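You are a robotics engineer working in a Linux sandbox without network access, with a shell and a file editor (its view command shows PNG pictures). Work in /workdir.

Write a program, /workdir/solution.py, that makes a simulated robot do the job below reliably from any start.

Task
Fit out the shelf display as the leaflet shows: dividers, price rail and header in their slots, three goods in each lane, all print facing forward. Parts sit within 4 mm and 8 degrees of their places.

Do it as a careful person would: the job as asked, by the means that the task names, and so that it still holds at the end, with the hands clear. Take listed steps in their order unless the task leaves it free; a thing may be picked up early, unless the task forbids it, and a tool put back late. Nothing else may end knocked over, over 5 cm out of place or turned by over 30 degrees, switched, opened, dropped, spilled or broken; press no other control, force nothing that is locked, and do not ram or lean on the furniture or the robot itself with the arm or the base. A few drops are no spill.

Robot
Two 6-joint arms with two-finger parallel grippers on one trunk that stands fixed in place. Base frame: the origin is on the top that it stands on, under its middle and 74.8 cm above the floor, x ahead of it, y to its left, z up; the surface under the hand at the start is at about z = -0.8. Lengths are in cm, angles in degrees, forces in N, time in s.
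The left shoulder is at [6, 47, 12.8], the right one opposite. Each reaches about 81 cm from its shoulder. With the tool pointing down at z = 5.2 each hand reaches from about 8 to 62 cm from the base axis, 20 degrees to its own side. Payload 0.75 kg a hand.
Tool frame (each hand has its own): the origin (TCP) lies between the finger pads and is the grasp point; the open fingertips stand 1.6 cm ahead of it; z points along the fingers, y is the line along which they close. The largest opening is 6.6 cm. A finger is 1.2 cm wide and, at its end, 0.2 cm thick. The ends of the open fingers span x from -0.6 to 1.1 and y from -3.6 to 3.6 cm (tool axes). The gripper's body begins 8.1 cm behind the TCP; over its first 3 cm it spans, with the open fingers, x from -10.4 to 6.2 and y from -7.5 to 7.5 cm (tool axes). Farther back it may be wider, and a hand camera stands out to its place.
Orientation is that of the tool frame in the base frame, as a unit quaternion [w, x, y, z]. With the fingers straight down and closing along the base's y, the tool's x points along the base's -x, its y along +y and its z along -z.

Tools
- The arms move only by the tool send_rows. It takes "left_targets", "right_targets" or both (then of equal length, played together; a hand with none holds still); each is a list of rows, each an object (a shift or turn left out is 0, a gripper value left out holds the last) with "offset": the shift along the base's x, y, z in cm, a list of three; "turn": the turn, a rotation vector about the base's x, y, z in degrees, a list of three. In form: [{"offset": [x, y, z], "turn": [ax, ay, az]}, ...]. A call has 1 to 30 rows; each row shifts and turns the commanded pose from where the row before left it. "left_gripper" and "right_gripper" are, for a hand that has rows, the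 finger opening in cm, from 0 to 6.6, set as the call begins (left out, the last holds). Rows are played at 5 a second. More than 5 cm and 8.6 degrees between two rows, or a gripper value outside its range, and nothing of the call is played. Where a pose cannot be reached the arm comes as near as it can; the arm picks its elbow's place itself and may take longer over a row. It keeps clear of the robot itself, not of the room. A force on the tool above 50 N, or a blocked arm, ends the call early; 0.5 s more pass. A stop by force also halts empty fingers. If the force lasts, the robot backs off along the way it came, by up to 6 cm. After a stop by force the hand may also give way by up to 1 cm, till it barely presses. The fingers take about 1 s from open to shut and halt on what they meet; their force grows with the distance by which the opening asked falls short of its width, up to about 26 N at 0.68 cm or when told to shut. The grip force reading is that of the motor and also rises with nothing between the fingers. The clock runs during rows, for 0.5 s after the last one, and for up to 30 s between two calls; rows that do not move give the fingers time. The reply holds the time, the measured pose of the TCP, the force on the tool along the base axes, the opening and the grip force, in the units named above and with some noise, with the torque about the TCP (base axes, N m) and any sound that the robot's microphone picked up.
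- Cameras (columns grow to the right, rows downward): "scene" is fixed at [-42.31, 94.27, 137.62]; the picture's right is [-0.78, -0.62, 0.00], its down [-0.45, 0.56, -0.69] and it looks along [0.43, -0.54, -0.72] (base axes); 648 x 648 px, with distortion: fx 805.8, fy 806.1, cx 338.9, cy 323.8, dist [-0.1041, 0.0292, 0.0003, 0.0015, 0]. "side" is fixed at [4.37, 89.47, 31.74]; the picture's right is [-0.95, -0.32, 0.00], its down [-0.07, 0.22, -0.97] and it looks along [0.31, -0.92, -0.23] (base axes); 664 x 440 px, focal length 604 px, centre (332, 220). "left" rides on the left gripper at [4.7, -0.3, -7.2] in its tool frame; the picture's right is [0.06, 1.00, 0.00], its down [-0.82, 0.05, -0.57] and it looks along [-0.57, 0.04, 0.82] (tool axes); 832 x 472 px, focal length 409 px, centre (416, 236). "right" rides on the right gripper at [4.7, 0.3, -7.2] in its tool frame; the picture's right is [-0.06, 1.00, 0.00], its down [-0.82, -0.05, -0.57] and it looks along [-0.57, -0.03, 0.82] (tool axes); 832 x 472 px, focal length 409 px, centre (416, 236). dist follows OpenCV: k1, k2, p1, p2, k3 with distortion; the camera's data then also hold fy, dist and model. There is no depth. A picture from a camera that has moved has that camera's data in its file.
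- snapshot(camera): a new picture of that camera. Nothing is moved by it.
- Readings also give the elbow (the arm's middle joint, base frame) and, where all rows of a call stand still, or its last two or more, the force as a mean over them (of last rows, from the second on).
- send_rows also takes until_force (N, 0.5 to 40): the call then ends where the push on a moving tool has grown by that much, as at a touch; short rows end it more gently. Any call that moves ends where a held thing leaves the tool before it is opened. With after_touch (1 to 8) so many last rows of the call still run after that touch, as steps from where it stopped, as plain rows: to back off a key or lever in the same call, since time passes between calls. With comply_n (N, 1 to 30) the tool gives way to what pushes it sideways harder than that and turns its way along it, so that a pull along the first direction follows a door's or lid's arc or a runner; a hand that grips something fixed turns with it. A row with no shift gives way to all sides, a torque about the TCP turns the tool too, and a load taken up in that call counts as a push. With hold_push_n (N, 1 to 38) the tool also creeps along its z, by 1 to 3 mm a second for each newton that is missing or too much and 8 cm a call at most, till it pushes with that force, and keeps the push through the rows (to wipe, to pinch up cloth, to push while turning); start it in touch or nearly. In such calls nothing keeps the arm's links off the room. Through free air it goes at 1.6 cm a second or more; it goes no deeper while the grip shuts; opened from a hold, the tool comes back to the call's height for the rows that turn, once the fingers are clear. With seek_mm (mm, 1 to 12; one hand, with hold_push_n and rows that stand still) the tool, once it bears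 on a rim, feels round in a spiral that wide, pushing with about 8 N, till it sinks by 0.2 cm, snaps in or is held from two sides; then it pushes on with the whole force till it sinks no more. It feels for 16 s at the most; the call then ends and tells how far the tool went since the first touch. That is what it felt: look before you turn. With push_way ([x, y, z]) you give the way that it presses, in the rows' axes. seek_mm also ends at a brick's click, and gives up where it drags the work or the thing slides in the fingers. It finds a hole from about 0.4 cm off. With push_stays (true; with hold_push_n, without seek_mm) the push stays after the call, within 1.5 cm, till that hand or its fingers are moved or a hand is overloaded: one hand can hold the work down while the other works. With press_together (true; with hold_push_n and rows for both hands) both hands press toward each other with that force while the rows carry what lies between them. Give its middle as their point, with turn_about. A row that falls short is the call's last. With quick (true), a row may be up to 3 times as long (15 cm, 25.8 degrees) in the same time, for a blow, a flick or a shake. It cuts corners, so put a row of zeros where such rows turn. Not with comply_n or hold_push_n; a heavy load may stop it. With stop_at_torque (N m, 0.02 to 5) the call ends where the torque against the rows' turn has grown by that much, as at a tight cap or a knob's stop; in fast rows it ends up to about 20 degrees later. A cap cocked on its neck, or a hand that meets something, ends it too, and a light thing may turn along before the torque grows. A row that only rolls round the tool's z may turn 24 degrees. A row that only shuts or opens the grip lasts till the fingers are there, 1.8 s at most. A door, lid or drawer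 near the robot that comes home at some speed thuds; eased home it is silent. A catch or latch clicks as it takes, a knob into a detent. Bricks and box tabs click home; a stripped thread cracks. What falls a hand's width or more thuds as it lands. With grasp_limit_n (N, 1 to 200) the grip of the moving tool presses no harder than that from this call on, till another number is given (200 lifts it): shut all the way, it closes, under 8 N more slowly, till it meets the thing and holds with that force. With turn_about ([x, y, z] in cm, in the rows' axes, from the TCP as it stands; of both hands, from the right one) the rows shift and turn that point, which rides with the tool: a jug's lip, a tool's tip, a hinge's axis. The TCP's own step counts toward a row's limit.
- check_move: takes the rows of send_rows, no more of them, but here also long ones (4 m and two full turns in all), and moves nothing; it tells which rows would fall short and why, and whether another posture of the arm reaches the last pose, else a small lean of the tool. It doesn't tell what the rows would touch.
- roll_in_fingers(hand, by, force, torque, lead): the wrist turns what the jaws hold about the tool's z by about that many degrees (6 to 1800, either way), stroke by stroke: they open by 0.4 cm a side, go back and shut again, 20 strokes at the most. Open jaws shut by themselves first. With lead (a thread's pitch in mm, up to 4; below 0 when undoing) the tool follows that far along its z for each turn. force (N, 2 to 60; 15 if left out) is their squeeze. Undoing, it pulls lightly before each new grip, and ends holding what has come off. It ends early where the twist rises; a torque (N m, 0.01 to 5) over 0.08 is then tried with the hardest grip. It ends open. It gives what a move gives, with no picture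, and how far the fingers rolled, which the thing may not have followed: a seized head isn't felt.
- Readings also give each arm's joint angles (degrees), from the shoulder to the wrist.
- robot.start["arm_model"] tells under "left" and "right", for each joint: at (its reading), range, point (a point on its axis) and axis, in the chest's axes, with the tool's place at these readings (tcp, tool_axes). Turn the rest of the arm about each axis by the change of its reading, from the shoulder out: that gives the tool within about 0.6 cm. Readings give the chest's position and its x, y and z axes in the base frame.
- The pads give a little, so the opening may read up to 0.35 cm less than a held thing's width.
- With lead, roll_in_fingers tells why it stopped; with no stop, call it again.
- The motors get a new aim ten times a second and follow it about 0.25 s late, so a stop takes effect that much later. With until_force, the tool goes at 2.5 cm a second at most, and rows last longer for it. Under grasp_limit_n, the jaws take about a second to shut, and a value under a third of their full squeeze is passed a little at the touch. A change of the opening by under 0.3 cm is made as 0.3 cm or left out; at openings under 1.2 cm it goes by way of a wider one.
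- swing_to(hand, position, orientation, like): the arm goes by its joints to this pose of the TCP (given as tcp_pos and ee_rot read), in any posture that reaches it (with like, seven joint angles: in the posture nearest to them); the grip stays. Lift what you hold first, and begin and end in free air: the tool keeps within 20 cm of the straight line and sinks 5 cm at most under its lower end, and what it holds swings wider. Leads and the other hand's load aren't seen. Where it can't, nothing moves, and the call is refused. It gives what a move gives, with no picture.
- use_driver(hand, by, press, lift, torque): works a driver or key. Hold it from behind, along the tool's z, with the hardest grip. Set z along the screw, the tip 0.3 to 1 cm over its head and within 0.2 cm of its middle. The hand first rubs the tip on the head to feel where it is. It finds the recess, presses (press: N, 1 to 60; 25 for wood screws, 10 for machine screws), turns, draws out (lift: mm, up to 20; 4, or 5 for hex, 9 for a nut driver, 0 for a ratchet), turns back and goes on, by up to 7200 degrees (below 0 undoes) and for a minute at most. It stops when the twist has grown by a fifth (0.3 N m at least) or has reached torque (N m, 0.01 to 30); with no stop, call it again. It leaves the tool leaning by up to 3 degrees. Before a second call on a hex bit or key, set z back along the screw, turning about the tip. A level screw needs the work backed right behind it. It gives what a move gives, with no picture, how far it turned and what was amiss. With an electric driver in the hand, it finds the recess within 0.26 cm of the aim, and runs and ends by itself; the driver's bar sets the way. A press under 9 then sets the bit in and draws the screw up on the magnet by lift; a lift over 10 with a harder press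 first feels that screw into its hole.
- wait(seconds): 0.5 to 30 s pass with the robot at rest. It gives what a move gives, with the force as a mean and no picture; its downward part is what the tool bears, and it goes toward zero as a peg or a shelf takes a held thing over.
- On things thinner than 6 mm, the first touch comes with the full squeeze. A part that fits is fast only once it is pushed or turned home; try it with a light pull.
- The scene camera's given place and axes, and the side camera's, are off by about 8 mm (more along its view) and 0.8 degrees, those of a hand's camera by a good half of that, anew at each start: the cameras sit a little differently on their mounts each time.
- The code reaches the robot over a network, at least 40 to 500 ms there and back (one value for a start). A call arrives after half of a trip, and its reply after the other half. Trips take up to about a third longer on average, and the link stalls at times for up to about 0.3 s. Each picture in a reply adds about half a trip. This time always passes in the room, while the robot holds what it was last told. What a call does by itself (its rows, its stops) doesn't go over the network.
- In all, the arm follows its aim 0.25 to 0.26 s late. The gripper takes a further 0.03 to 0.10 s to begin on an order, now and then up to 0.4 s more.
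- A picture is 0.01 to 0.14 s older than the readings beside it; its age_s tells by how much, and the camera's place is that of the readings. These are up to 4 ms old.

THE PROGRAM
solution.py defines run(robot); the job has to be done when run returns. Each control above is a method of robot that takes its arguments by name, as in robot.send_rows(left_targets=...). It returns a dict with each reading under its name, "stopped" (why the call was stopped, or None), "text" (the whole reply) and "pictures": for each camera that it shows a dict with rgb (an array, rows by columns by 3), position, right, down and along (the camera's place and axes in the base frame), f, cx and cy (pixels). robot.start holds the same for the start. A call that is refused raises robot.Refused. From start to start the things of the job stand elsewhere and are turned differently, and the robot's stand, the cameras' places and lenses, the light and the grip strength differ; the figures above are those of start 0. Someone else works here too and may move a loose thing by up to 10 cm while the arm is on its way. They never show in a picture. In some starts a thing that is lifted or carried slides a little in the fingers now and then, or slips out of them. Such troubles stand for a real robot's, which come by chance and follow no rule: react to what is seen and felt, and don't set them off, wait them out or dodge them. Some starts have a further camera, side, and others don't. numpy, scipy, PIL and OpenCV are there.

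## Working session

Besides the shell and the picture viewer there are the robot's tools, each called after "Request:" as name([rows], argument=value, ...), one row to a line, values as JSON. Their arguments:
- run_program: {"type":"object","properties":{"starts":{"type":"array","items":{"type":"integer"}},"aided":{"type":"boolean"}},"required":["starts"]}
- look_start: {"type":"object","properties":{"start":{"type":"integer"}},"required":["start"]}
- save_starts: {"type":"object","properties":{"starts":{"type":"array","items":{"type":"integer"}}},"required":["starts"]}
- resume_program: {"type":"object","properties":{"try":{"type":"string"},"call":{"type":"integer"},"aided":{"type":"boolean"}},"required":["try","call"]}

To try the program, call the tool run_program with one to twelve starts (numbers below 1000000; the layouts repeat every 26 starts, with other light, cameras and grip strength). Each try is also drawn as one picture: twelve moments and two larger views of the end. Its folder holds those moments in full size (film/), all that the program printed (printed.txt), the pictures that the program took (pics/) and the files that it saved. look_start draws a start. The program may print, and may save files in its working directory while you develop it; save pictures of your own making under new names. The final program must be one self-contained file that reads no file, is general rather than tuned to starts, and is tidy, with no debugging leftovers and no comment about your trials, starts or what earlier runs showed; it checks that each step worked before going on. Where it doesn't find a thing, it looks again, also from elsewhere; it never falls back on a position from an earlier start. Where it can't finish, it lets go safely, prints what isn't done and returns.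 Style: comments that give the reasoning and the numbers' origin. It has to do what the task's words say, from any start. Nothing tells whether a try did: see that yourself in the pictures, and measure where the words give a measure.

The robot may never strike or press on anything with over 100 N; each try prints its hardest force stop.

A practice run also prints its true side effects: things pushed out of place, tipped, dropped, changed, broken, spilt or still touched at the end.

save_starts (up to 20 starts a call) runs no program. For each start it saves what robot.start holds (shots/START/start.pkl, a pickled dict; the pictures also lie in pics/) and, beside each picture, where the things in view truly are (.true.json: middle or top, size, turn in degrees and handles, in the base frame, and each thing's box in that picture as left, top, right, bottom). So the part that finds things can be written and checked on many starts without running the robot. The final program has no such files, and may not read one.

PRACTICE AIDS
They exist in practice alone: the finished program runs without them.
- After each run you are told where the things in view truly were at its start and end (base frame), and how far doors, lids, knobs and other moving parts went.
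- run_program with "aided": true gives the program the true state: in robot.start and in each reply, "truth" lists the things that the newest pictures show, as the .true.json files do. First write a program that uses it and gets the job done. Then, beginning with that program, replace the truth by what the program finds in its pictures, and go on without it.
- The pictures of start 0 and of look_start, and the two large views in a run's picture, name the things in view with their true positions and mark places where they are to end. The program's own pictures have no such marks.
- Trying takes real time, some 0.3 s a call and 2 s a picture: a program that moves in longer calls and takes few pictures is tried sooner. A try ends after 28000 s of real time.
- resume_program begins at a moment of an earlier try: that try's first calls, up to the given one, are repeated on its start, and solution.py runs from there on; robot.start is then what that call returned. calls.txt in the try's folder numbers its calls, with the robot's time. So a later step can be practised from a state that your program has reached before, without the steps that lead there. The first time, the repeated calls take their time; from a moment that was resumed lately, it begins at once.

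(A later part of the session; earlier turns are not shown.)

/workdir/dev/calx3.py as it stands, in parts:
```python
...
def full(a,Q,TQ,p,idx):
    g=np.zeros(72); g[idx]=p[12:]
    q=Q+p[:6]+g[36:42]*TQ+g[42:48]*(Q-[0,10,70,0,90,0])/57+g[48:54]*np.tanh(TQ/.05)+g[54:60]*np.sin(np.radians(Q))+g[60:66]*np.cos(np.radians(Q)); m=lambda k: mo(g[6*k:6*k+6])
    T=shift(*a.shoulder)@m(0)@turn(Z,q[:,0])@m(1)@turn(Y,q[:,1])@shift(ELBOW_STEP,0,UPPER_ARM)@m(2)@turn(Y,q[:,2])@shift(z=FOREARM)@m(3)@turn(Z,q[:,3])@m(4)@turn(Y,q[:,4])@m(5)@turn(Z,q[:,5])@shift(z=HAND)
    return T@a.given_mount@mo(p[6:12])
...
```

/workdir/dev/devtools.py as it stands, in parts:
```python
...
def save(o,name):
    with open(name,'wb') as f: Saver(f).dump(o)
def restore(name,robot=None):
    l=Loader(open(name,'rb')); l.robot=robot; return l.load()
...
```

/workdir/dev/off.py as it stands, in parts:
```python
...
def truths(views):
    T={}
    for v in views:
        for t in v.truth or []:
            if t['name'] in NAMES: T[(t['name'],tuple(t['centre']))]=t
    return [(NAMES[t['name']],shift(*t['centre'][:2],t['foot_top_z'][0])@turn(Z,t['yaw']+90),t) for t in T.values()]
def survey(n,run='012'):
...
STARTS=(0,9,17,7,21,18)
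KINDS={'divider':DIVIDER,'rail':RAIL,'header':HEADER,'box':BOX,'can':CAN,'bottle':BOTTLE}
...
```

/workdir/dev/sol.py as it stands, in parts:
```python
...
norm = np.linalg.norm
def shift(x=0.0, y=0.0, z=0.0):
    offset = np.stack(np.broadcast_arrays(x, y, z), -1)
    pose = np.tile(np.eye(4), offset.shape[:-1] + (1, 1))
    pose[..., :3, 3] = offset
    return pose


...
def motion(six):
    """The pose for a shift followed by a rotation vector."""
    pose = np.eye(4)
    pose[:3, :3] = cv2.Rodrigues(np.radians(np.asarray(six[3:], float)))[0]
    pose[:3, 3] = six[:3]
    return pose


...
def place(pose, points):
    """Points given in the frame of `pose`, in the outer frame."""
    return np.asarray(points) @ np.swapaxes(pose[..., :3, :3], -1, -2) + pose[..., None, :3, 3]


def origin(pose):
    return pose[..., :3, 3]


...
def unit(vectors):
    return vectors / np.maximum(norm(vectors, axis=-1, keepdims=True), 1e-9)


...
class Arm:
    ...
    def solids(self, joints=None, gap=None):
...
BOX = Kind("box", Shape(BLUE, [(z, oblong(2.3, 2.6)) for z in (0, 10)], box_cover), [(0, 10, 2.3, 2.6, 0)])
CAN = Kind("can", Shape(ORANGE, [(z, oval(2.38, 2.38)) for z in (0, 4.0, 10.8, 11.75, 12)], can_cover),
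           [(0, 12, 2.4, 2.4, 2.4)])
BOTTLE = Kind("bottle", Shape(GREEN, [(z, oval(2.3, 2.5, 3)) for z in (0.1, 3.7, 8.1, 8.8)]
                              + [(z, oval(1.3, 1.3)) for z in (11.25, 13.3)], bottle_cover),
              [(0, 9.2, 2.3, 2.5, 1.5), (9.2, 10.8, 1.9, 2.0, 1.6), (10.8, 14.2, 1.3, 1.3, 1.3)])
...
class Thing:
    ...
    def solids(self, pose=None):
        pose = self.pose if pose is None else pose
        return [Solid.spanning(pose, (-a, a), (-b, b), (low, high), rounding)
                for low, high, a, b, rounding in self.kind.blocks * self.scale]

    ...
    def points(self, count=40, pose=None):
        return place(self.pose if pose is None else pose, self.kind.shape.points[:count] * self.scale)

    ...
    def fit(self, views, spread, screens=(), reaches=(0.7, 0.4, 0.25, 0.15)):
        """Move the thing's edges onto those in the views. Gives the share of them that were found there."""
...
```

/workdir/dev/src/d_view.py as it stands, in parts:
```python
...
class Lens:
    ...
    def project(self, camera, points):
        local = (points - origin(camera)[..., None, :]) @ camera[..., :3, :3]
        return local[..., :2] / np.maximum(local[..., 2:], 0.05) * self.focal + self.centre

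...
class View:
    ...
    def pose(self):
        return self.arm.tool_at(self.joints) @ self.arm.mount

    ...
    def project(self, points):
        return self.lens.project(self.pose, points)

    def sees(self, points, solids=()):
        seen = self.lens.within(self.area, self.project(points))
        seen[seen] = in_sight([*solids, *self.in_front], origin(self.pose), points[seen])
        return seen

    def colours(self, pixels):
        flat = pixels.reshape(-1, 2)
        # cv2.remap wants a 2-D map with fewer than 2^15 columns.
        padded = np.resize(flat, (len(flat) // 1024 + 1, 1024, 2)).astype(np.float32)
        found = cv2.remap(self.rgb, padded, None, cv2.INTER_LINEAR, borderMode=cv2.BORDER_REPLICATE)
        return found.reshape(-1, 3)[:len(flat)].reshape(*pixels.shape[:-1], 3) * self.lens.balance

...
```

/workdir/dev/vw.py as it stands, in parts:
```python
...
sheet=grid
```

```bash
cd /workdir; cat dev/src/e_calib.py dev/src/f_things.py
```

```text
# ---------------------------------------------------------------------------
# Calibration. The joint readings are off by degrees and the cameras' mounts by
# millimetres, while a slot leaves half a millimetre of play. The slots of the
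# display's base make a target from which all of these errors are found, together
# with the base's own place and size.
# ---------------------------------------------------------------------------

# The display's frame lies in the middle of the base's top, x to the back, y to the left.
# Sizes are those of the kit at scale 1, measured from rectified pictures; the whole kit
# is larger or smaller by one common factor, which the calibration finds.
LANE = 6.6
DIVIDER_LINES = (-1.5 * LANE, -0.5 * LANE, 0.5 * LANE, 1.5 * LANE)
RAIL_LINE, HEADER_LINE, BACK_BAR_HEIGHT = -8.096, 8.5, 2.0
BASE_HALF, BASE_THICKNESS = (9.4, 12.2), 1.6
# Each slot: its middle and its half sizes in x and y.
SLOTS = np.array([(x, y, 0, 1.048, 0.192) for y in DIVIDER_LINES for x in (-5, 5)]
                 + [(RAIL_LINE, y, 0, 0.204, 1.059) for y in (-LANE, LANE)]
                 + [(HEADER_LINE, y, BACK_BAR_HEIGHT, 0.177, 1.044) for y in (-LANE, LANE)])

# How far the seats of an arm's joints and camera are likely to be off, in cm and degrees.
FLAW_SIZES = np.repeat([(0.25, 0.45), *[(0.06, 0.15)] * 5, (0.5, 0.5)], 3, axis=1)
FLAW_SIZES[range(6), JOINT_AXES] = 1.2, 0.7, 0.7, 4, 3, 4


def slot_edges():
    rows = []
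    for x, y, z, a, b in SLOTS:
        corners = [(x + a, y + b, z), (x + a, y - b, z), (x - a, y - b, z), (x - a, y + b, z)]
        for start, end in zip(corners, corners[1:] + corners[:1]):
            is_long = norm(np.subtract(end, start)) > 1
            rows.append(along_edge(start, end, 6) if is_long else along_edge(start, end, 2, 0.45))
    return np.hsplit(np.vstack(rows), 2)


def finger_edges(gap):
    rows = []
    for first, count, inset in ((0, 8, 0.15), (2, 5, 0.25), (3, 8, 0.1)):
        start, end = FINGER_OUTLINE[first:first + 2] + [0, gap / 2, 0]
        rows += [along_edge(end, start, count, inset), along_edge(start * [1, -1, 1], end * [1, -1, 1], count, inset)]
    return np.hsplit(np.vstack(rows), 2)


def fit_camera(view, camera, points, tangents, reaches, usable, spread):
    """Move `camera` until the model's dark shapes lie on those in the picture."""
    for reach in reaches:
        found, pixels, normals = view.find_edges(camera, points, tangents, reach, dark_inside)
        seen = view.lens.within(usable, view.lens.project(camera, points))
        edges = Edges(view, points[seen], found[seen], pixels[seen], normals[seen])
        fit = least_squares(lambda six: np.r_[edges.misfit(camera @ motion(six)), six / spread],
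                            np.zeros(6), loss="soft_l1", f_scale=reach / 6)
        camera = camera @ motion(fit.x)
    return camera, edges


def slot_blobs(view):
    """Dark marks of a slot's size: their pixels, their places on the table, and which run along x."""
    grey = cv2.GaussianBlur(view.rgb.astype(np.float32).mean(2), (0, 0), 0.8)
    ground = cv2.morphologyEx(grey, cv2.MORPH_CLOSE, np.ones((15, 15)))
    dark = (grey < 0.75 * ground) & view.lens.free_area(view.arm.mount, view.gap)
    labels, _ = ndimage.label(dark, np.ones((3, 3)))
    camera, blobs = view.pose, []
    for number, box in enumerate(ndimage.find_objects(labels), 1):
        pixels = np.argwhere(labels[box] == number)[:, ::-1] + [box[1].start, box[0].start]
        if not 15 < len(pixels) < 900:
            continue
        rays = np.c_[(pixels - view.lens.centre) / view.lens.focal, np.ones(len(pixels))] @ camera[:3, :3].T
        spots = (origin(camera) - rays * (origin(camera)[Z] - 1.0) / rays[:, 2:])[:, :2]
        spread, axes = np.linalg.eigh(np.cov(spots.T))
        width, length = np.sqrt(12 * np.abs(spread))
        if 1.4 < length < 3.2 and 0.15 < width < 0.8:
            blobs.append((pixels.mean(0), complex(*spots.mean(0)), abs(axes[0, 1]) > 0.707))
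    return [np.array(column) for column in zip(*blobs)]


def sight_base(view):
    """The camera's pose in the display's frame at scale 1 and the slots' edges, or None."""
    blobs = slot_blobs(view)
    if not blobs:
        return None
    pixels, spots, lengthwise = blobs
    model = SLOTS[:10, 0] + 1j * SLOTS[:10, 1]
    alike = lengthwise[:, None] == (SLOTS[:10, 3] > 1)
    best, best_gaps = 5.5, None
    for (i, k), (j, m) in itertools.combinations(np.argwhere(alike), 2):
        if i == j or k == m:
            continue
        factor = (spots[i] - spots[j]) / (model[k] - model[m])
        if 0.75 < abs(factor) < 1.3 and abs(np.angle(factor)) < 0.7:
            gaps = np.abs(spots[:, None] - spots[i] - factor * (model - model[k])) + 9 * ~alike
            score = np.maximum(0, 1 - (gaps.min(0) / 1.2) ** 2).sum()
            if score > best:
                best, best_gaps = score, gaps
    if best_gaps is None:
        return None
    matched = np.flatnonzero(best_gaps.min(0) < 1.2)
    # Six divider slots alone would fit as well one lane over.
    if len(matched) < 7:
        return None
    _, rotation, offset = cv2.solvePnP(SLOTS[matched, :3], pixels[best_gaps.argmin(0)[matched]],
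                                       view.lens.matrix, None)
    camera = inverse(motion(np.r_[offset.ravel(), np.degrees(rotation.ravel())]))
    usable = view.lens.free_area(view.arm.mount, view.gap)
    camera, edges = fit_camera(view, camera, *slot_edges(), (4, 2.5, 2), usable, 10.0)
    if len(edges.points) < 70 or np.median(np.abs(edges.misfit(camera))) > 0.45:
        return None
    return camera, edges


def sight_fingers(views):
    """The camera's pose in the tool's frame and its fingers' edges, or None.

    In the mean of several pictures everything but the fingers is blurred away.
    """
    view = copy.copy(views[0])
    view.rgb = np.mean([each.rgb for each in views], 0).astype(np.uint8)
    usable = np.zeros(view.rgb.shape[:2], bool)
    usable[8:-8, 8:-8] = True
    mount, edges = fit_camera(view, view.arm.given_mount, *finger_edges(view.gap), (60, 40, 25, 12, 5, 2.5), usable,
                              np.array([1, 1, 1, 0.1, 0.1, 0.1]))
    return (mount, edges) if len(edges.points) > 0.8 * edges.sought and np.quantile(np.abs(edges.misfit(mount)), 0.8) < 1 else None


def condensed(camera, edges):
    """A sighting as joints, camera pose, and 6 x 7 weights that give the edges' misfit for a step from that pose."""
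    misfit = edges.misfit(camera)
    slopes = np.array([edges.misfit(camera @ motion(step)) - misfit for step in 1e-3 * np.eye(6)]).T / 1e-3
    # Edges are good to half a pixel; stray ones count for little.
    weights = np.c_[slopes, misfit] / (0.5 + 2 * misfit**2)[:, None]
    return edges.view.joints, camera, np.linalg.qr(weights, mode="r")[:6]


def sighting_misfit(seen, weights, expected):
    return (np.einsum("...ab,...b->...a", weights[..., :6], difference(seen, expected)) + weights[..., 6]).ravel()


class Calibration:
    def __init__(self, arms):
        self.views, self.slots = {arm: [] for arm in arms}, {arm: [] for arm in arms}
        self.fingers = {}
        self.base = None  # x, y, z, heading and scale of the display

    def add(self, view):
        self.views[view.arm].append(view)
        sighting = sight_base(view)
        if sighting is not None:
            self.slots[view.arm].append(condensed(*sighting))
            if self.base is None:
                pose = view.pose @ inverse(sighting[0])
                self.base = np.r_[origin(pose), heading(pose), 1.0]

    def misfit(self, values):
        """Take the base and the arms to be as `values` says, and tell how badly that fits."""
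        self.base = values[:5]
        parts = [[(values[4] - 1) / 0.08], values[5:]]
        for arm, flaws in zip(self.slots, values[5:].reshape(-1, 7, 6)):
            arm.assume(flaws * FLAW_SIZES)
            if self.slots[arm]:
                joints, seen, weights = map(np.array, zip(*self.slots[arm]))
                cameras = inverse(shift(*values[:3]) @ turn(Z, values[3])) @ arm.tool_at(joints) @ arm.mount
                cameras[:, :3, 3] /= values[4]
                parts.append(sighting_misfit(seen, weights, cameras))
            if arm in self.fingers:
                parts.append(sighting_misfit(*self.fingers[arm][1:], arm.mount))
        return np.concatenate(parts)

    def solve(self):
        """Bring the arms' models up to date; gives the display's pose and scale."""
        for arm, views in self.views.items():
            if views and (sighting := sight_fingers(views)):
                self.fingers[arm] = condensed(*sighting)
        values = np.r_[self.base, np.ravel([arm.flaws / FLAW_SIZES for arm in self.slots])]
        for loss in ("linear", "cauchy"):  # the second pass discounts a sighting that disagrees with the rest
            values = least_squares(self.misfit, values, x_scale="jac", loss=loss, f_scale=4, ftol=1e-4, max_nfev=60).x
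        self.misfit(values)
        for arm in self.fingers:
            grey = np.median([unit(view.finger_colour()) for view in self.views[arm]], 0)
            arm.lens.balance *= grey.mean() / grey
        return shift(*self.base[:3]) @ turn(Z, self.base[3]), self.base[4]


# ---------------------------------------------------------------------------
# The parts: their shapes, and how their poses are read from pictures. A part's
# frame lies in the middle of its foot, z up, the print facing -x.
# ---------------------------------------------------------------------------


def oval(half_x, half_y, power=2.0):
    angles = np.radians(np.arange(0, 360, 10))
    rays = np.c_[np.cos(angles), np.sin(angles)]
    return rays / norm(rays / [half_x, half_y], power, axis=1, keepdims=True)


def oblong(half_x, half_y):
    return np.array([(1, -1), (1, 1), (-1, 1), (-1, -1)]) * [half_x, half_y]


class Shape:
    """A skin stretched over level outlines, as samples of its faces and of its edges.

    `cover` tells, for points of the skin, what share of it around there has the tint.
    """

    def __init__(self, tint, levels, cover):
        self.tint = tint
        rings = np.array([np.c_[outline, np.full(len(outline), z)] for z, outline in levels])
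        count, corners = rings.shape[1], rings.reshape(-1, 3)
        faces = [[k * count + n for k, n in ((low, a), (low, (a + 1) % count), (low + 1, (a + 1) % count), (low + 1, a))]
                 for low in range(len(rings) - 1) for a in range(count)]
        faces += [list(range(count))[::-1], list(range(len(corners) - count, len(corners)))]
        beside, triangles = {}, []
        for face in faces:
            middle, sides = corners[face].mean(0), list(zip(face, np.roll(face, -1)))
            normal = unit(np.cross(*(corners[face[:2]] - middle)))
            beside.update({side: np.r_[normal, cover(*middle)] for side in sides})
            triangles += [(middle, corners[a], corners[b]) for a, b in sides]
        # Each edge is listed once for either face: point, tangent, own face and other face.
        rows = []
        for (a, b), own in beside.items():
            samples = int(norm(corners[b] - corners[a]) / 0.45) + 1
            rows += [np.r_[row, own, beside[b, a]] for row in along_edge(corners[b], corners[a], samples, 0.5 / samples)]
        self.edges = np.array(rows)
        random, triangles = np.random.default_rng(0), np.array(triangles)
        areas = np.cross(triangles[:, 1] - triangles[:, 0], triangles[:, 2] - triangles[:, 0])
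        total = np.cumsum(norm(areas, axis=1))
        picks = random.permutation(np.searchsorted(total, np.linspace(0, total[-1], 600)))
        self.points = np.einsum("nk,nkd->nd", random.dirichlet([1, 1, 1], len(picks)), triangles[picks])
        self.normals, self.cover = unit(areas[picks]), np.array([cover(*point) for point in self.points])

    def outline(self, eye):
        """The edges that show from `eye`: points, tangents, and whether their inner side has the tint."""
        points, tangents, own, other = np.split(self.edges, [3, 6, 10], 1)
        sight = unit(eye - points)
        facing, beyond = (own[:, :3] * sight).sum(1), (other[:, :3] * sight).sum(1)
        shows = (facing > 0) & (beyond <= 0)
        # Besides the silhouette there are the rim of the top and the border of a label.
        shows |= (facing > 0.15) & (beyond > 0.15) & (own[:, Z] > 0.9) & (other[:, Z] < 0.1)
        shows |= (facing > 0.25) & (beyond > 0.25) & (own[:, 3] > 0.9) & (other[:, 3] < 0.3)
        return points[shows], tangents[shows], own[shows, 3] > 0.4


def box_cover(x, y, z):
    if x < -2.29:  # the front: a white wave under large white letters
        return 0.0 if z < 3.1 else 0.5 if z < 7.8 else 0.8
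    return 0.1 if x > 2.29 and 1.2 < z < 3.7 and abs(y) < 2 else 1.0  # the back has a bar code


def can_cover(x, y, z):
    return 0.0 if not 0 < z < 11.75 else 0.2 if 4.0 < z < 10.8 and x < -1.2 else 1.0


def bottle_cover(x, y, z):
    return 0.0 if z > 11.25 else 0.15 if 3.7 < z < 8.1 and abs(y) < -1.19 * x else 1.0


class Kind:
    """What is the same for all parts of one sort, at scale 1."""

    def __init__(self, name, shape, blocks):
        self.name, self.shape = name, shape
        self.blocks = np.array(blocks, float)  # each: z range, half sizes in x and y, rounding
        self.height = self.blocks[:, 1].max()


def panel(name, tint, length, height, tab_length):
    outline = oblong(0.15, length / 2)
    shape = Shape(tint, [(0, outline), (height, outline)], lambda x, y, z: 1.0)
    return Kind(name, shape, [(-tab_length, height, 0.15, length / 2, 0)])


DIVIDER = panel("divider", WHITE, 15.4, 5.0, 1.1)
RAIL = panel("price rail", YELLOW, 20.4, 2.8, 1.1)
HEADER = panel("header", RED, 20.4, 17.0, 3.0)
BOX = Kind("box", Shape(BLUE, [(z, oblong(2.3, 2.6)) for z in (0, 10)], box_cover), [(0, 10, 2.3, 2.6, 0)])
CAN = Kind("can", Shape(ORANGE, [(z, oval(2.38, 2.38)) for z in (0, 4.0, 10.8, 11.75, 12)], can_cover),
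           [(0, 12, 2.4, 2.4, 2.4)])
BOTTLE = Kind("bottle", Shape(GREEN, [(z, oval(2.3, 2.5, 3)) for z in (0.1, 3.7, 8.1, 8.8)]
                              + [(z, oval(1.3, 1.3)) for z in (11.25, 13.3)], bottle_cover),
              [(0, 9.2, 2.3, 2.5, 1.5), (9.2, 10.8, 1.9, 2.0, 1.6), (10.8, 14.2, 1.3, 1.3, 1.3)])

# How far a pose may be from where it is thought to be: shifts in cm, then turns in degrees.
STANDING = np.array([1.5, 1.5, 0.15, 0.05, 0.05, 15])
LOOSE = np.array([1, 1, 1, 8, 8, 8.0])


class Thing:
    def __init__(self, kind, pose, scale):
        self.kind, self.pose, self.scale = kind, pose, scale

    def solids(self, pose=None):
        pose = self.pose if pose is None else pose
        return [Solid.spanning(pose, (-a, a), (-b, b), (low, high), rounding)
                for low, high, a, b, rounding in self.kind.blocks * self.scale]

    def balls(self, pose):
        return np.vstack([solid.balls() for solid in self.solids(pose)])

    def points(self, count=40, pose=None):
        return place(self.pose if pose is None else pose, self.kind.shape.points[:count] * self.scale)

    def matcher(self, views, screens=(), count=150):
        """A function that tells, for poses near the present one, how well the views' colours bear them out."""
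        shape = self.kind.shape
        cover = shape.cover[:count].clip(0.1, 0.9)
        # Log odds against a background that has the tint in one pixel of ten; 1 at the most.
        plain, tinted = np.log([(1 - cover) / 0.9, cover / 0.1]) / np.log(9)
        middle, evidence = self.points().mean(0), []
        for view in views:
            # What is hidden is judged once, on a coarse net of rays that end at the thing's distance.
            rows, columns = np.mgrid[4:view.lens.size[1]:8, 4:view.lens.size[0]:8]
            rays = unit(np.dstack([(np.dstack([columns, rows]) - view.lens.centre) / view.lens.focal, np.ones(rows.shape)]))
            ends = place(view.pose, rays.reshape(-1, 3) * norm(middle - origin(view.pose)))
            like = view.tinted(shape.tint)
            clear = cv2.resize(np.float32(view.sees(ends, screens).reshape(rows.shape)), like.shape[::-1])
            evidence.append((view.lens, view.pose, like, clear * view.area[::2, ::2]))

        def match(poses):
            points, normals = self.points(count, poses), shape.normals[:count] @ np.swapaxes(poses[..., :3, :3], -1, -2)
            score, weight = 0, 0.02 * count
            for lens, camera, like, clear in evidence:
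                column, row = np.moveaxis(np.clip(lens.project(camera, points) + 0.5, 0, lens.size - 1).astype(int) // 2, -1, 0)
                shown = clear[row, column] * np.maximum((unit(origin(camera) - points) * normals).sum(-1), 0)
                score += (shown * (plain + (tinted - plain) * like[row, column])).sum(-1)
                weight += shown.sum(-1)
            return score / weight

        return match

    def edges_in(self, view, screens, reach):
        camera = inverse(self.pose) @ view.pose
        points, tangents, tinted = self.kind.shape.outline(origin(camera) / self.scale)
        seen = view.sees(place(self.pose, points * self.scale), screens)
        points, tangents, tinted = points[seen] * self.scale, tangents[seen], tinted[seen, None]
        if len(points) < 8:
            return None
        tint = self.kind.shape.tint

        def strength(profiles):
            light = profiles.min(-1) + 1
            like = np.where(tinted & (tint != WHITE), likeness(profiles, tint),
                            likeness(profiles, WHITE) * light / light.max(1, keepdims=True))
            return norm(slope(profiles), axis=-1) / 2.5 * np.roll(like, 3, 1) * (1 - 0.6 * np.roll(like, -3, 1))

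        pixels = reach * view.lens.focal[0] / norm(points - origin(camera), axis=1).mean()
        return Edges(view, points, *view.find_edges(camera, points, tangents, max(round(pixels), 2), strength))

    def fit(self, views, spread, screens=(), reaches=(0.7, 0.4, 0.25, 0.15)):
        """Move the thing's edges onto those in the views. Gives the share of them that were found there."""
        prior, step, agreement = self.pose, np.zeros(6), 0.0
        for reach in reaches:
            found = [edges for view in views if (edges := self.edges_in(view, screens, reach))]
            if not found:
                break
            cameras = [inverse(prior) @ edges.view.pose for edges in found]
            depths = np.concatenate([norm(edges.points - origin(camera), axis=1) / edges.view.lens.focal[0]
                                     for edges, camera in zip(found, cameras)])

            def misfit(six):
                back = inverse(motion(six))
                return depths * np.concatenate([edges.misfit(back @ camera) for edges, camera in zip(found, cameras)])

            for _ in range(4):  # Gauss-Newton steps, with less weight on stray edges
                off = misfit(step)
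                slopes = np.array([misfit(step + nudge) - off for nudge in 1e-3 * np.eye(6)]) / 1e-3
                weighted = slopes / (1 + (4 * off / reach) ** 2) / 0.12**2
                certainty = weighted @ slopes.T + np.diag(spread**-2)
                step -= np.linalg.solve(certainty, weighted @ off + step * spread**-2)
            self.pose, self.doubt = prior @ motion(step), np.sqrt(np.diag(np.linalg.inv(certainty)))
            agreement = (np.abs(misfit(step)) < 0.13).sum() / sum(edges.sought for edges in found)
        return agreement


def climb(score, pose, spread, random, rounds=6, count=150):
    """A pose near the given one with a high score, by ever narrower random trials."""
    mean, spread = np.zeros(6), np.asarray(spread, float)
    for _ in range(rounds):
        steps = mean + spread * random.normal(size=(count, 6)) * (np.arange(count) > 0)[:, None]
        trials = shift(*steps[:, :3].T)
        trials[:, :3, :3] = Rotation.from_rotvec(steps[:, 3:], degrees=True).as_matrix()
        best = steps[np.argsort(-score(pose @ trials))[:count // 10]]
        mean, spread = best[0], 0.7 * best.std(0) + 0.25 * spread
    return pose @ motion(mean)
```

```bash
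cd /workdir; cat dev/src/g_scene.py dev/src/h_move.py dev/m_survey.py dev/devtools.py dev/shim.py dev/build.py dev/off.py dev/tfit.py
```

```text
class Scene:
    def __init__(self, arms):
        self.arms = arms
        self.display, self.scale = shift(34, -3, 1.2), 1.0
        self.things = []
        base = np.eye(4)
        self.robot = [Solid.spanning(base, (-5.5, 5.5), (-5.5, 5.5), (0, 12), 5.0),
                      Solid.spanning(base, (-30, 3), (-6, 6), (12, 90), 2.0)]
        for arm in arms:
            foot = shift(*arm.shoulder[:2])
            self.robot += [Solid.spanning(foot, (-20, 7.5), (-7.5, 7.5), (0, 8.5), 7.0),
                           Solid.spanning(foot, (-21, 10.5), (-10.5, 10.5), (-1, 1.2))]
        self.room = [Solid.spanning(base, (27, 70), (-40, 45), (-5, 21.5)),
                     Solid.spanning(base, (-10, 70), (-38, 38), (-5, 15.5)),
                     Solid.spanning(base, (51, 90), (-45, 30), (-5, 29)),
                     Solid.spanning(base, (62, 90), (-90, 90), (-5, 90)),
                     Solid.spanning(base, (-40, 20), (-70, -55), (31, 90))]

    @property
    def bench(self):
        return self.display @ shift(z=-BASE_THICKNESS * self.scale)

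    def set_display(self, display, scale):
        self.display, self.scale = display, scale
        bench = self.bench
        self.room = [Solid.spanning(bench, (-40, 40), (-60, 60), (-5, 0)),
                     Solid.spanning(bench, (36, 60), (-90, 90), (0, 90)),
                     Solid.spanning(bench, (-60, 60), (-90, -59), (0, 90)),
                     Solid.spanning(bench, (-90, -16), (-70, -56), (30, 90)),
                     Solid.spanning(bench, (-36, 36), (-55, 14), (0, 14.4 * scale)),
                     Solid.spanning(bench, (-16, 16), (15, 42), (0, 8)),
                     Solid.spanning(bench, (9, 15), (16, 42), (0, 21 * scale)),
                     Solid.spanning(bench @ shift(12) @ turn(Y, 23), (0, 12), (-31, 28), (0, 31))]

    def other(self, arm):
        return self.arms[1 - self.arms.index(arm)]

    def solids(self, arm):
        return self.robot + self.room + self.other(arm).solids()

    def screens(self, arm, subject):
        return self.robot + self.other(arm).solids()


# ---------------------------------------------------------------------------
# Getting about: routes that keep clear of everything, and places to look from.
# ---------------------------------------------------------------------------

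MARGIN = 1.6  # a moving arm strays about a centimetre from its path
SWAY = np.array([0.8, 0.8, 0.6, 0.5, 0.5, 0.45])  # about how many cm the hand moves for a degree of each joint


def travel(first, second):
    return norm((second - first) * SWAY, axis=-1)


class Mover:
    def __init__(self, scene):
        self.scene, self.random = scene, np.random.default_rng(0)

    def waypoints(self, arm, ends, count):
        """Postures between and above the two ends."""
        tools = arm.tool_at(ends)
        share = self.random.uniform(-0.1, 1.1, (count, 1)).clip(0, 1)
        stray = self.random.normal(size=(count, 6)) * self.random.uniform(0, 1, (count, 1))
        rise = self.random.uniform(0, 24, count)
        poses = turn(Z, 70 * stray[:, 3]) @ tools[(share[:, 0] > self.random.uniform(size=count)).astype(int)]
        poses[:, :3, 3] = origin(tools[0]) + share * (origin(tools[1]) - origin(tools[0])) + stray[:, :3] * [10, 10, 0]
        raised = shift(z=np.array([3, 6, 10, 14, 18]))[:, None] @ tools
        backed = tools @ shift(z=-np.array([4, 8, 13]))[:, None]
        poses = np.concatenate([*raised, *backed, shift(z=rise) @ poses])
        mixed = ends[0] + share * (ends[1] - ends[0]) + 20 * stray - np.outer(rise, [0, 1, 0, 0, 0, 0])
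        return np.vstack([arm.joints_for(poses), mixed[::2]])

    def route(self, arm, goal, solids):
        """Postures that lead to `goal`, or None: A* over random waypoints, each leg checked when it comes up."""
        ends = np.array([arm.joints, goal])
        load = None if arm.load is None else arm.load.balls(arm.hold)
        tight = arm.room(ends, solids, arm.gap, load)
        upward = arm.tool_at(ends)[:, 2, :3]

        def allowed(joints):
            # Near an end that is itself in a tight spot, less than the margin has to do.
            needed = np.minimum(MARGIN, (tight - 0.2 + 0.08 * travel(joints[:, None], ends)).min(1))
            fine = arm.room(joints, solids, arm.gap, load) > needed
            if load is not None:  # tipping a load more than need be would twist it in the fingers
                tipped = norm(arm.tool_at(joints)[:, None, 2, :3] - upward, axis=-1).sum(1)
                fine &= tipped < norm(upward[0] - upward[1]) + 0.5
            return fine

        for count in (0, 80, 400):
            nodes = self.waypoints(arm, ends, count)
            nodes = nodes[joint_room(nodes) > 2]
            nodes = np.vstack([ends, nodes[allowed(nodes)]]) if len(nodes) else ends
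            apart = travel(nodes[:, None], nodes)
            queue, reached = [(0.0, 0.0, 0, 0)], {}
            for _ in range(60 + 5 * count):
                while queue and queue[0][2] in reached:
                    heapq.heappop(queue)
                if not queue:
                    break
                _, cost, node, before = heapq.heappop(queue)
                if not allowed(np.linspace(nodes[before], nodes[node], int(apart[before, node] / 1.5) + 2)).all():
                    continue
                reached[node] = [*reached.get(before, []), nodes[node]]
                if node == 1:
                    return reached[node][1:]
                for other in set(range(len(nodes))) - set(reached):
                    further = cost + apart[node, other] + 4
                    heapq.heappush(queue, (further + 1.3 * apart[other, 1] + 4 * (other != 1), further, other, node))
        return None

    def go(self, arm, goal):
        route = self.route(arm, goal, self.scene.solids(arm))
        if route is None:
            raise Setback(f"the {arm.side} arm finds no free way")
        for joints in route:
            arm.sweep(joints, 3.0 if arm.load is None else 2.2)

    def viewpoint(self, arm, points, distance, elevation=(35, 85), azimuth=(0, 360), earlier=(), subject=None,
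                  keep_off=(), haste=1.0):
        """The posture from which the camera best sees `points`, or None.

        The ranges say from where to look; directions other than those of the `earlier`
        views are preferred, and so is a short way there, the more the greater the `haste`.
        """
        count, centre = 4000, points.mean(0)
        spread = [self.random.uniform(*limits, count)
                  for limits in (azimuth, elevation, distance, (0, 360), (-20, 0), (-12, 12))]
        cameras = (shift(*centre) @ turn(Z, spread[0]) @ turn(Y, -90 - spread[1]) @ shift(z=-spread[2])
                   @ turn(Z, spread[3]) @ turn(X, spread[4]) @ turn(Y, spread[5]))
        joints = arm.joints_for(cameras @ inverse(arm.mount), passes=0)
        usable = np.flatnonzero(joint_room(joints) > 3)[:600]
        cameras, joints = cameras[usable], joints[usable]
        area = cv2.erode(arm.lens.free_area(arm.mount, arm.gap).astype(np.uint8), np.ones((31, 31))) > 0
        seen = arm.lens.within(area, arm.lens.project(cameras, points))
        seen &= in_sight([*self.scene.screens(arm, subject), *keep_off], origin(cameras)[:, None], points)
        fresh = np.full(len(joints), 0.9)
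        for view in earlier:
            fresh = np.minimum(fresh, norm(unit(origin(cameras) - centre) - unit(origin(view.pose) - centre), axis=-1))
        score = 2 * seen.mean(1) + fresh - haste * travel(arm.joints, joints) / 250
        order = [k for k in np.argsort(-score) if seen[k].mean() > 0.25]
        solids = [*self.scene.solids(arm), *keep_off]
        for first in range(0, len(order), 40):
            some = joints[order[first:first + 40]]
            free = arm.room(some, solids, arm.gap) > MARGIN + 0.6
            if free.any():
                return some[free.argmax()]
        return None

    def snap(self, arm):
        picture = arm.link.robot.snapshot(camera=arm.side)["pictures"][arm.side]
        return View(arm, picture, arm.gap, self.scene.other(arm).solids())

    def look(self, arm, points, distance, **wishes):
        """Go where the points can be seen and take a picture; a list of that one view, or of none."""
        for _ in range(2):
            joints = self.viewpoint(arm, points, distance, **wishes)
            if joints is not None:
                with suppress(Setback):
                    self.go(arm, joints)
                    return [self.snap(arm)]
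        return []
def main(robot):
    link=Link(robot); arms=[Arm(link,'left'),Arm(link,'right')]; left,right=arms
    for a in arms: a.reset_aim(); print(link.reading['text'])
    scene=Scene(arms); mover=Mover(scene); cal=Calibration(arms); views=[]
    def look(arm,pts,dist,tag,**k):
        t=time.process_time()
        v=mover.look(arm,pts,dist,**k)
        print(robot.n,tag,arm.side,len(v),arm.joints,origin(arm.tool),arm.read('force'),'cpu %.1f'%(time.process_time()-t))
        for w in v: w.tag=tag; w.truth=robot.truth
        views.extend(v); return v
    for rounds in (2,6):
        for arm in arms:
            for k in range(8):
                if cal.count(arm)>=rounds: break
                pts=place(scene.display,SLOTS[:,:3]*scene.scale)
                for v in look(arm,pts,(26,45),'cal',elevation=(48,88),earlier=[e.view for e in cal.slots if e.view.arm is arm],haste=0.0 if rounds>2 else 1):
                    print('   ',cal.add(v))
            if cal.base is not None:
                scene.set_display(*cal.solve()); print(cal.base,arm.errors)
            mover.go(arm,np.array([-10 if arm is left else 10,5,65,0,100,0.]))
    for arm in arms:
        print(arm.lag.values.T)
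    for x,y in ((-26,-22),(-26,0),(-10,-18),(-10,-42),(5,-22),(5,-44),(20,-24),(20,-44)):
        pts=place(scene.bench,np.stack(grid([x-10,x,x+10],[y-12,y,y+12],[3,12]),-1))
        vs=[]
        for k in range(2): vs+=look(right,pts,(28,42),'goods',elevation=(45,85),earlier=vs)
    pts=place(scene.bench,np.stack(grid([-14,-5,4,12],[19,29,39],[5]),-1)); vs=[]
    for k in range(4): vs+=look(left,pts,(22,36),'rack',earlier=vs)
    pts=place(scene.bench,np.stack(grid([12],[19,29,39],[4,12,20]),-1)); vs=[]
    for k in range(2): vs+=look(left,pts,(22,36),'header',earlier=vs,elevation=(20,60),azimuth=(120,240))
    pts=place(scene.bench,np.stack(grid([18],[-26,-13,0,10,22],[0,10,20]),-1)); vs=[]
    for k in range(2): vs+=look(left,pts,(30,45),'leaflet',earlier=vs,elevation=(20,70),azimuth=(120,240))
    pts=place(scene.bench,np.stack(grid([-30,-20,-10],[-57],[28,36,44]),-1)); vs=[]
    mover.go(left,np.array([-10,5,65,0,100,0.]))
    for k in range(3): vs+=look(right,pts,(28,65),'sign',earlier=vs,elevation=(-10,40),azimuth=(10,100))
    save((scene,cal,views),'survey.pkl')
import sys,pickle,time,os
import numpy as np, cv2
cv2.setNumThreads(1)
np.set_printoptions(suppress=True,precision=2,linewidth=200)
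class Pic(np.ndarray):
    pass
PATHS={}   # id-free lookup: picture fingerprint -> file
def finger(a): return (a.shape,a[::37,::41].tobytes()[:600])
class Saver(pickle.Pickler):
    def persistent_id(s,o):
        if isinstance(o,Recorder): return ('robot',)
        if isinstance(o,np.ndarray) and o.ndim==3 and o.dtype==np.uint8 and finger(o) in PATHS: return ('pic',PATHS[finger(o)])
class Loader(pickle.Unpickler):
    robot=None
    def persistent_load(s,p):
        if p[0]=='robot': return s.robot
        if not hasattr(s,'c'): s.c={}
        if p[1] not in s.c:
            a=np.ascontiguousarray(cv2.imread(p[1])[...,::-1]); PATHS[finger(a)]=p[1]; s.c[p[1]]=a
        return s.c[p[1]]
def save(o,name):
    with open(name,'wb') as f: Saver(f).dump(o)
def restore(name,robot=None):
    l=Loader(open(name,'rb')); l.robot=robot; return l.load()
class Recorder:
    def __init__(s,robot):
        s.r=robot; s.start=robot.start; s.Refused=robot.Refused; s.n=0; s.log=[]; s.truth=robot.start.get('truth')
        s.stdout=sys.stdout; sys.stdout=open('out.txt','w',buffering=1); s.t0=time.time(); s.t=0
        s.note(robot.start); Recorder.me=s
    def note(s,r):
        os.makedirs('own',exist_ok=True)
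        for k,p in r.get('pictures',{}).items():
            f=PATHS[finger(p['rgb'])]=os.path.abspath(f'own/{s.n:03d}_{k}.png'); cv2.imwrite(f,p['rgb'][...,::-1])
    def __getattr__(s,name):
        f=getattr(s.r,name)
        def g(**a):
            s.n+=1
            r=f(**a); s.note(r)
            if 'truth' in r: s.truth=r['truth']
            s.t=r.get('t',s.t)
            s.log.append((s.n,name,a,{k:v for k,v in r.items() if k!='pictures'}))
            return r
        return g
    def close(s):
        pickle.dump(s.log,open('log.pkl','wb'))
        print('calls',s.n,'t',s.t,'real',round(time.time()-s.t0),'cpu',round(time.process_time()))
        sys.stdout.flush(); sys.stdout=s.stdout
import os
os.environ['OPENBLAS_NUM_THREADS']='1'
import sys,pickle,time,traceback
sys.path.insert(0,'/workdir/dev')
import sol
from sol import *
from devtools import *
def run(robot):
    rec=Recorder(robot)
    try: main(rec)
    except BaseException:
        traceback.print_exc(file=sys.stdout); print(traceback.format_exc()[-500:],file=rec.stdout)
    finally: rec.close()
"""build.py [dev-main]: concatenates src into dev/builds/bNNN.py and writes solution.py"""
import sys,glob,os,hashlib
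src=''.join(open(f).read() for f in sorted(glob.glob('/workdir/dev/src/*.py')))
open('/workdir/dev/sol.py','w').write(src)
if len(sys.argv)>1:
    if sys.argv[1]=='-': sys.exit()
    open('/workdir/solution.py','w').write(open('/workdir/dev/shim.py').read()+open(sys.argv[1]).read())
else: open('/workdir/solution.py','w').write(src)
print(src.count('\n'),'lines')
from sol import *
import sol
from devtools import *
from vw import sheet
import json,glob
NAMES={'shelf divider':'divider','price rail':'rail','header board':'header','dish soap bottle':'bottle','scouring powder can':'can','soap pad box':'box','leaflet':'leaflet'}
def truths(views):
    T={}
    for v in views:
        for t in v.truth or []:
            if t['name'] in NAMES: T[(t['name'],tuple(t['centre']))]=t
    return [(NAMES[t['name']],shift(*t['centre'][:2],t['foot_top_z'][0])@turn(Z,t['yaw']+90),t) for t in T.values()]
def survey(n,run='012'):
    f=f'/workdir/runs/{run}_start{n}/survey2.pkl'
    if os.path.exists(f): return restore(f)
    scene,cal,views=restore(f'/workdir/runs/{run}_start{n}/survey.pkl')
    for a in cal.arms:
        a.drawn=np.array([shift(*a.shoulder), shift(), shift(ELBOW_STEP, 0, UPPER_ARM), shift(z=FOREARM), shift(), shift(), a.given_mount]); a.assume(np.zeros((7,6)))
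    for v in views: v.joints=v.read_joints
    cal=Calibration(cal.arms)
    for i,v in enumerate(views):
        cal.add(v)
        if i in(1,3): cal.solve()
    t=time.time(); D,s=cal.solve(); print('solve',time.time()-t,cal.base,len(cal.fingers),*[a.flaws[6] for a in cal.slots],[t['foot_top_z'][0] for k,P,t in truths(views) if k=='box'][0])
    save((D,s,views),f); return D,s,views
STARTS=(0,9,17,7,21,18)
KINDS={'divider':DIVIDER,'rail':RAIL,'header':HEADER,'box':BOX,'can':CAN,'bottle':BOTTLE}
def overlay(v,things,screens=(),crop=True,z=2,reach=.3):
    im=cv2.resize(np.clip(v.rgb*1.2,0,255).astype(np.uint8),None,fx=z,fy=z); allp=[]
    P=lambda q:tuple(((q+.5)*z-.5).round().astype(int).tolist())
    for t in things:
        e=t.edges_in(v,screens,reach)
        pts=place(t.pose,t.kind.shape.outline(origin(inverse(t.pose)@v.pose)/t.scale)[0]*t.scale); pts=v.project(pts[v.sees(pts,screens)]); allp+=list(pts)
        for q in (e.pixels if e else []): cv2.circle(im,P(q),2,(255,0,255),-1)
        for q in pts: cv2.circle(im,P(q),1,(0,255,255),-1)
    if crop and allp:
        lo=np.maximum(np.min(allp,0)-15,0).astype(int)*z; hi=(np.max(allp,0)+15).astype(int)*z; im=im[lo[1]:hi[1],lo[0]:hi[0]]
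        f=min(1,480/max(im.shape)); im=cv2.resize(im,None,fx=f,fy=f,interpolation=cv2.INTER_AREA)
    return im
from off import *
rng=np.random.default_rng(0); ims=[]
for n in STARTS:
    D,s,views=survey(n); T=[(k,P,t) for k,P,t in truths(views) if k!='leaflet']
    things=[Thing(KINDS[k],P@shift(z=-KINDS[k].blocks[0,0]*s),s) for k,P,t in T]; o=''
    for t in things:
        scr=[x for u in things if u is not t for x in u.solids()]
        V=sorted(views,key=lambda v:-v.sees(t.points(),scr).mean()/norm(origin(v.pose)-origin(t.pose))**.5)[:4]
        P=t.pose; t.pose=P@motion(rng.normal(size=6)*[.25,.25,0,0,0,4 if t.kind.height>9 and t.kind is not HEADER else 1])
        t0=time.time(); a=t.fit(V,STANDING if t.kind in(BOX,CAN,BOTTLE) else np.array([1,1,.3,.05,2,5]),scr); d=difference(P,t.pose); w=origin(t.pose)-origin(P)
        o+=f'{t.kind.name[:3]} {a:.2f} {w[0]*10:.0f},{w[1]*10:.0f},{w[2]*10:.0f} {d[5]:.1f}±{t.doubt[5]:.1f}|'
        if n==9 and things.index(t) in(1,4,5,6,9,12): ims+=[overlay(v,[t],scr) for v in V[:2]]
    print(n,o,round(time.time()-t0,2))
sheet(ims,'a',4)
```

View /workdir/start0/pics/000_scene.png

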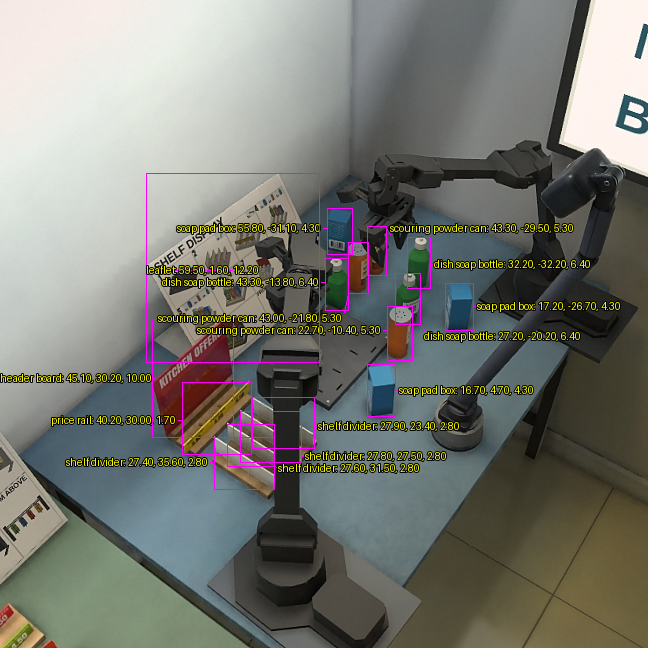

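```bash
cd /workdir/dev; cat vw.py; cat > t1.py <<'E'
from off import *
D,s,views=survey(9)
print([(i,v.tag,v.arm.side) for i,v in enumerate(views)])
sheet([cv2.resize(views[i].rgb,None,fx=.75,fy=.75,interpolation=cv2.INTER_AREA) for i in (2,9,14,20,29,33)],'a',2)
E
python t1.py
```

```text
import numpy as np, cv2
from PIL import Image
def grid(ims,name,cols=2,scale=1,labels=None):
    ims=[np.ascontiguousarray(i if i.ndim==3 else np.dstack([i]*3)).astype(np.uint8) for i in ims]
    if scale!=1: ims=[cv2.resize(i,None,fx=scale,fy=scale,interpolation=cv2.INTER_AREA if scale<1 else cv2.INTER_CUBIC) for i in ims]
    H=max(i.shape[0] for i in ims);W=max(i.shape[1] for i in ims)
    rows=-(-len(ims)//cols); o=np.zeros((rows*H,cols*W,3),np.uint8)
    for k,i in enumerate(ims):
        i=i.copy()
        if labels is not None: cv2.putText(i,str(labels[k]),(4,16),0,0.55,(255,0,255),2)
        o[k//cols*H:k//cols*H+i.shape[0],k%cols*W:k%cols*W+i.shape[1]]=i
    Image.fromarray(o).save(f'/workdir/view/{name}.png')
sheet=grid
[(0, 'cal', 'left'), (1, 'cal', 'left'), (2, 'cal', 'right'), (3, 'cal', 'right'), (4, 'cal', 'left'), (5, 'cal', 'left'), (6, 'cal', 'left'), (7, 'cal', 'left'), (8, 'cal', 'right'), (9, 'cal', 'right'), (10, 'cal', 'right'), (11, 'cal', 'right'), (12, 'goods', 'right'), (13, 'goods', 'right'), (14, 'goods', 'right'), (15, 'goods', 'right'), (16, 'goods', 'right'), (17, 'goods', 'right'), (18, 'goods', 'right'), (19, 'goods', 'right'), (20, 'goods', 'right'), (21, 'goods', 'right'), (22, 'goods', 'right'), (23, 'goods', 'right'), (24, 'goods', 'right'), (25, 'goods', 'right'), (26, 'goods', 'right'), (27, 'goods', 'right'), (28, 'rack', 'left'), (29, 'rack', 'left'), (30, 'rack', 'left'), (31, 'rack', 'left'), (32, 'header', 'left'), (33, 'header', 'left'),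 (34, 'leaflet', 'left'), (35, 'leaflet', 'left')]
```

View /workdir/view/a.png

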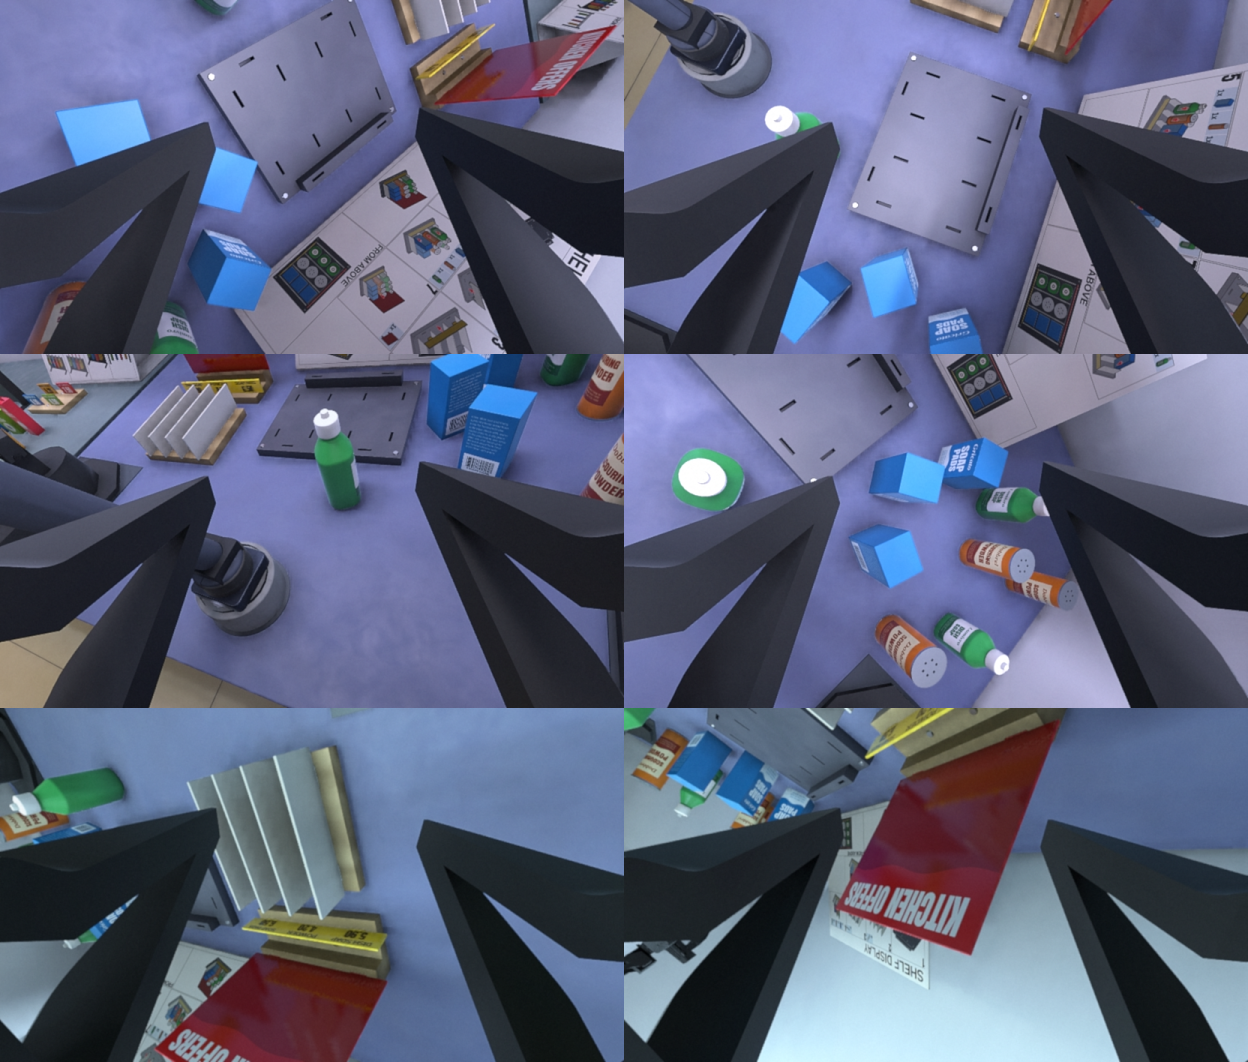

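```bash
cd /workdir/dev; cat >> off.py <<'E'
def aligned(n):
    """things at true poses, moved into the calibrated frame"""
    f=f'/workdir/runs/012_start{n}/aligned.pkl'
    D,s,views=survey(n); T=[(k,P,t) for k,P,t in truths(views) if k!='leaflet']
    things=[Thing(KINDS[k],P@shift(z=-KINDS[k].blocks[0,0]*s),s) for k,P,t in T]
    if os.path.exists(f): G=restore(f)
    else:
        A=[];B=[]
        for t in things:
            if t.kind not in (BOX,CAN,BOTTLE): continue
            scr=[x for u in things if u is not t for x in u.solids()]
            V=sorted(views,key=lambda v:-v.sees(t.points(),scr).mean()/norm(origin(v.pose)-origin(t.pose))**.5)[:6]
            u=Thing(t.kind,t.pose,s); u.fit(V,np.array([1,1,.5,.3,.3,1]),scr); A.append(origin(t.pose)); B.append(origin(u.pose))
        A=np.array(A);B=np.array(B)
        r=least_squares(lambda x:(place(motion(x),A)-B).ravel(),np.zeros(6),loss='soft_l1',f_scale=.1); G=motion(r.x); print('gauge',r.x,np.abs(r.fun).reshape(-1,3).max(0)); save(G,f)
    for t in things: t.pose=G@t.pose
    return D,s,views,things,G
E
cat > t2.py <<'E'
from off import *
ims=[]
for K,r in ((CAN,lambda a:np.full(a.shape,2.33)),(BOTTLE,lambda a:1/((np.abs(np.cos(a))/2.3)**3+(np.abs(np.sin(a))/2.5)**3)**(1/3))):
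    z,a=np.meshgrid(np.arange(13,0,-.04),np.radians(np.arange(0,360,.5)),indexing='ij')
    pts=np.stack([r(a)*np.cos(a),r(a)*np.sin(a),z],-1).reshape(-1,3); nor=unit(pts*[1,1,0])
    acc=0;W=1e-9
    for n in STARTS:
        D,s,views,things,G=aligned(n)
        for t in things:
            if t.kind is not K: continue
            scr=[x for u in things if u is not t for x in u.solids()]
            for v in sorted(views,key=lambda v:-v.sees(t.points(),scr).mean()/norm(origin(v.pose)-origin(t.pose)))[:3]:
                u=Thing(K,t.pose,s); u.fit([v],np.array([.2,.2,.2,.01,.01,.01]),scr,(.3,.2))
                P=place(u.pose,pts*s); f=np.maximum((unit(origin(v.pose)-P)*(nor@u.pose[:3,:3].T)).sum(1)-.2,0)**2
                w=f*v.sees(P,scr); acc=acc+v.colours(v.project(P))*w[:,None]; W=W+w
    im=np.clip(acc/W[:,None]*1.5,0,255).reshape(*z.shape,3).astype(np.uint8).copy()
    for d in range(0,360,30): cv2.line(im,(d*2,0),(d*2,10),(255,255,0))
    for h in range(13): cv2.line(im,(0,int((13-h)/.04)),(10,int((13-h)/.04)),(255,255,0))
    ims.append(im); np.save(f'unwrap_{K.name}.npy',acc/W[:,None])
sheet(ims,'a',1,1.5)
E
python t2.py
```

```text
gauge [-0.31  0.15  0.04  0.01 -0.09  0.46] [0.19 0.17 0.07]
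gauge [-0.08 -0.32  0.01  0.02  0.24  0.67] [0.1  0.12 0.13]
gauge [ 0.09 -0.23  0.05 -0.03  0.09 -0.04] [0.14 0.2  0.08]
gauge [ 0.51 -0.32  0.03 -0.09  0.12  0.04] [0.22 0.15 0.13]
gauge [-0.27 -0.03  0.24 -0.15  0.11 -0.22] [0.12 0.13 0.15]
gauge [-0.23 -0.16 -0.15  0.03 -0.06  0.05] [0.12 0.12 0.08]
```

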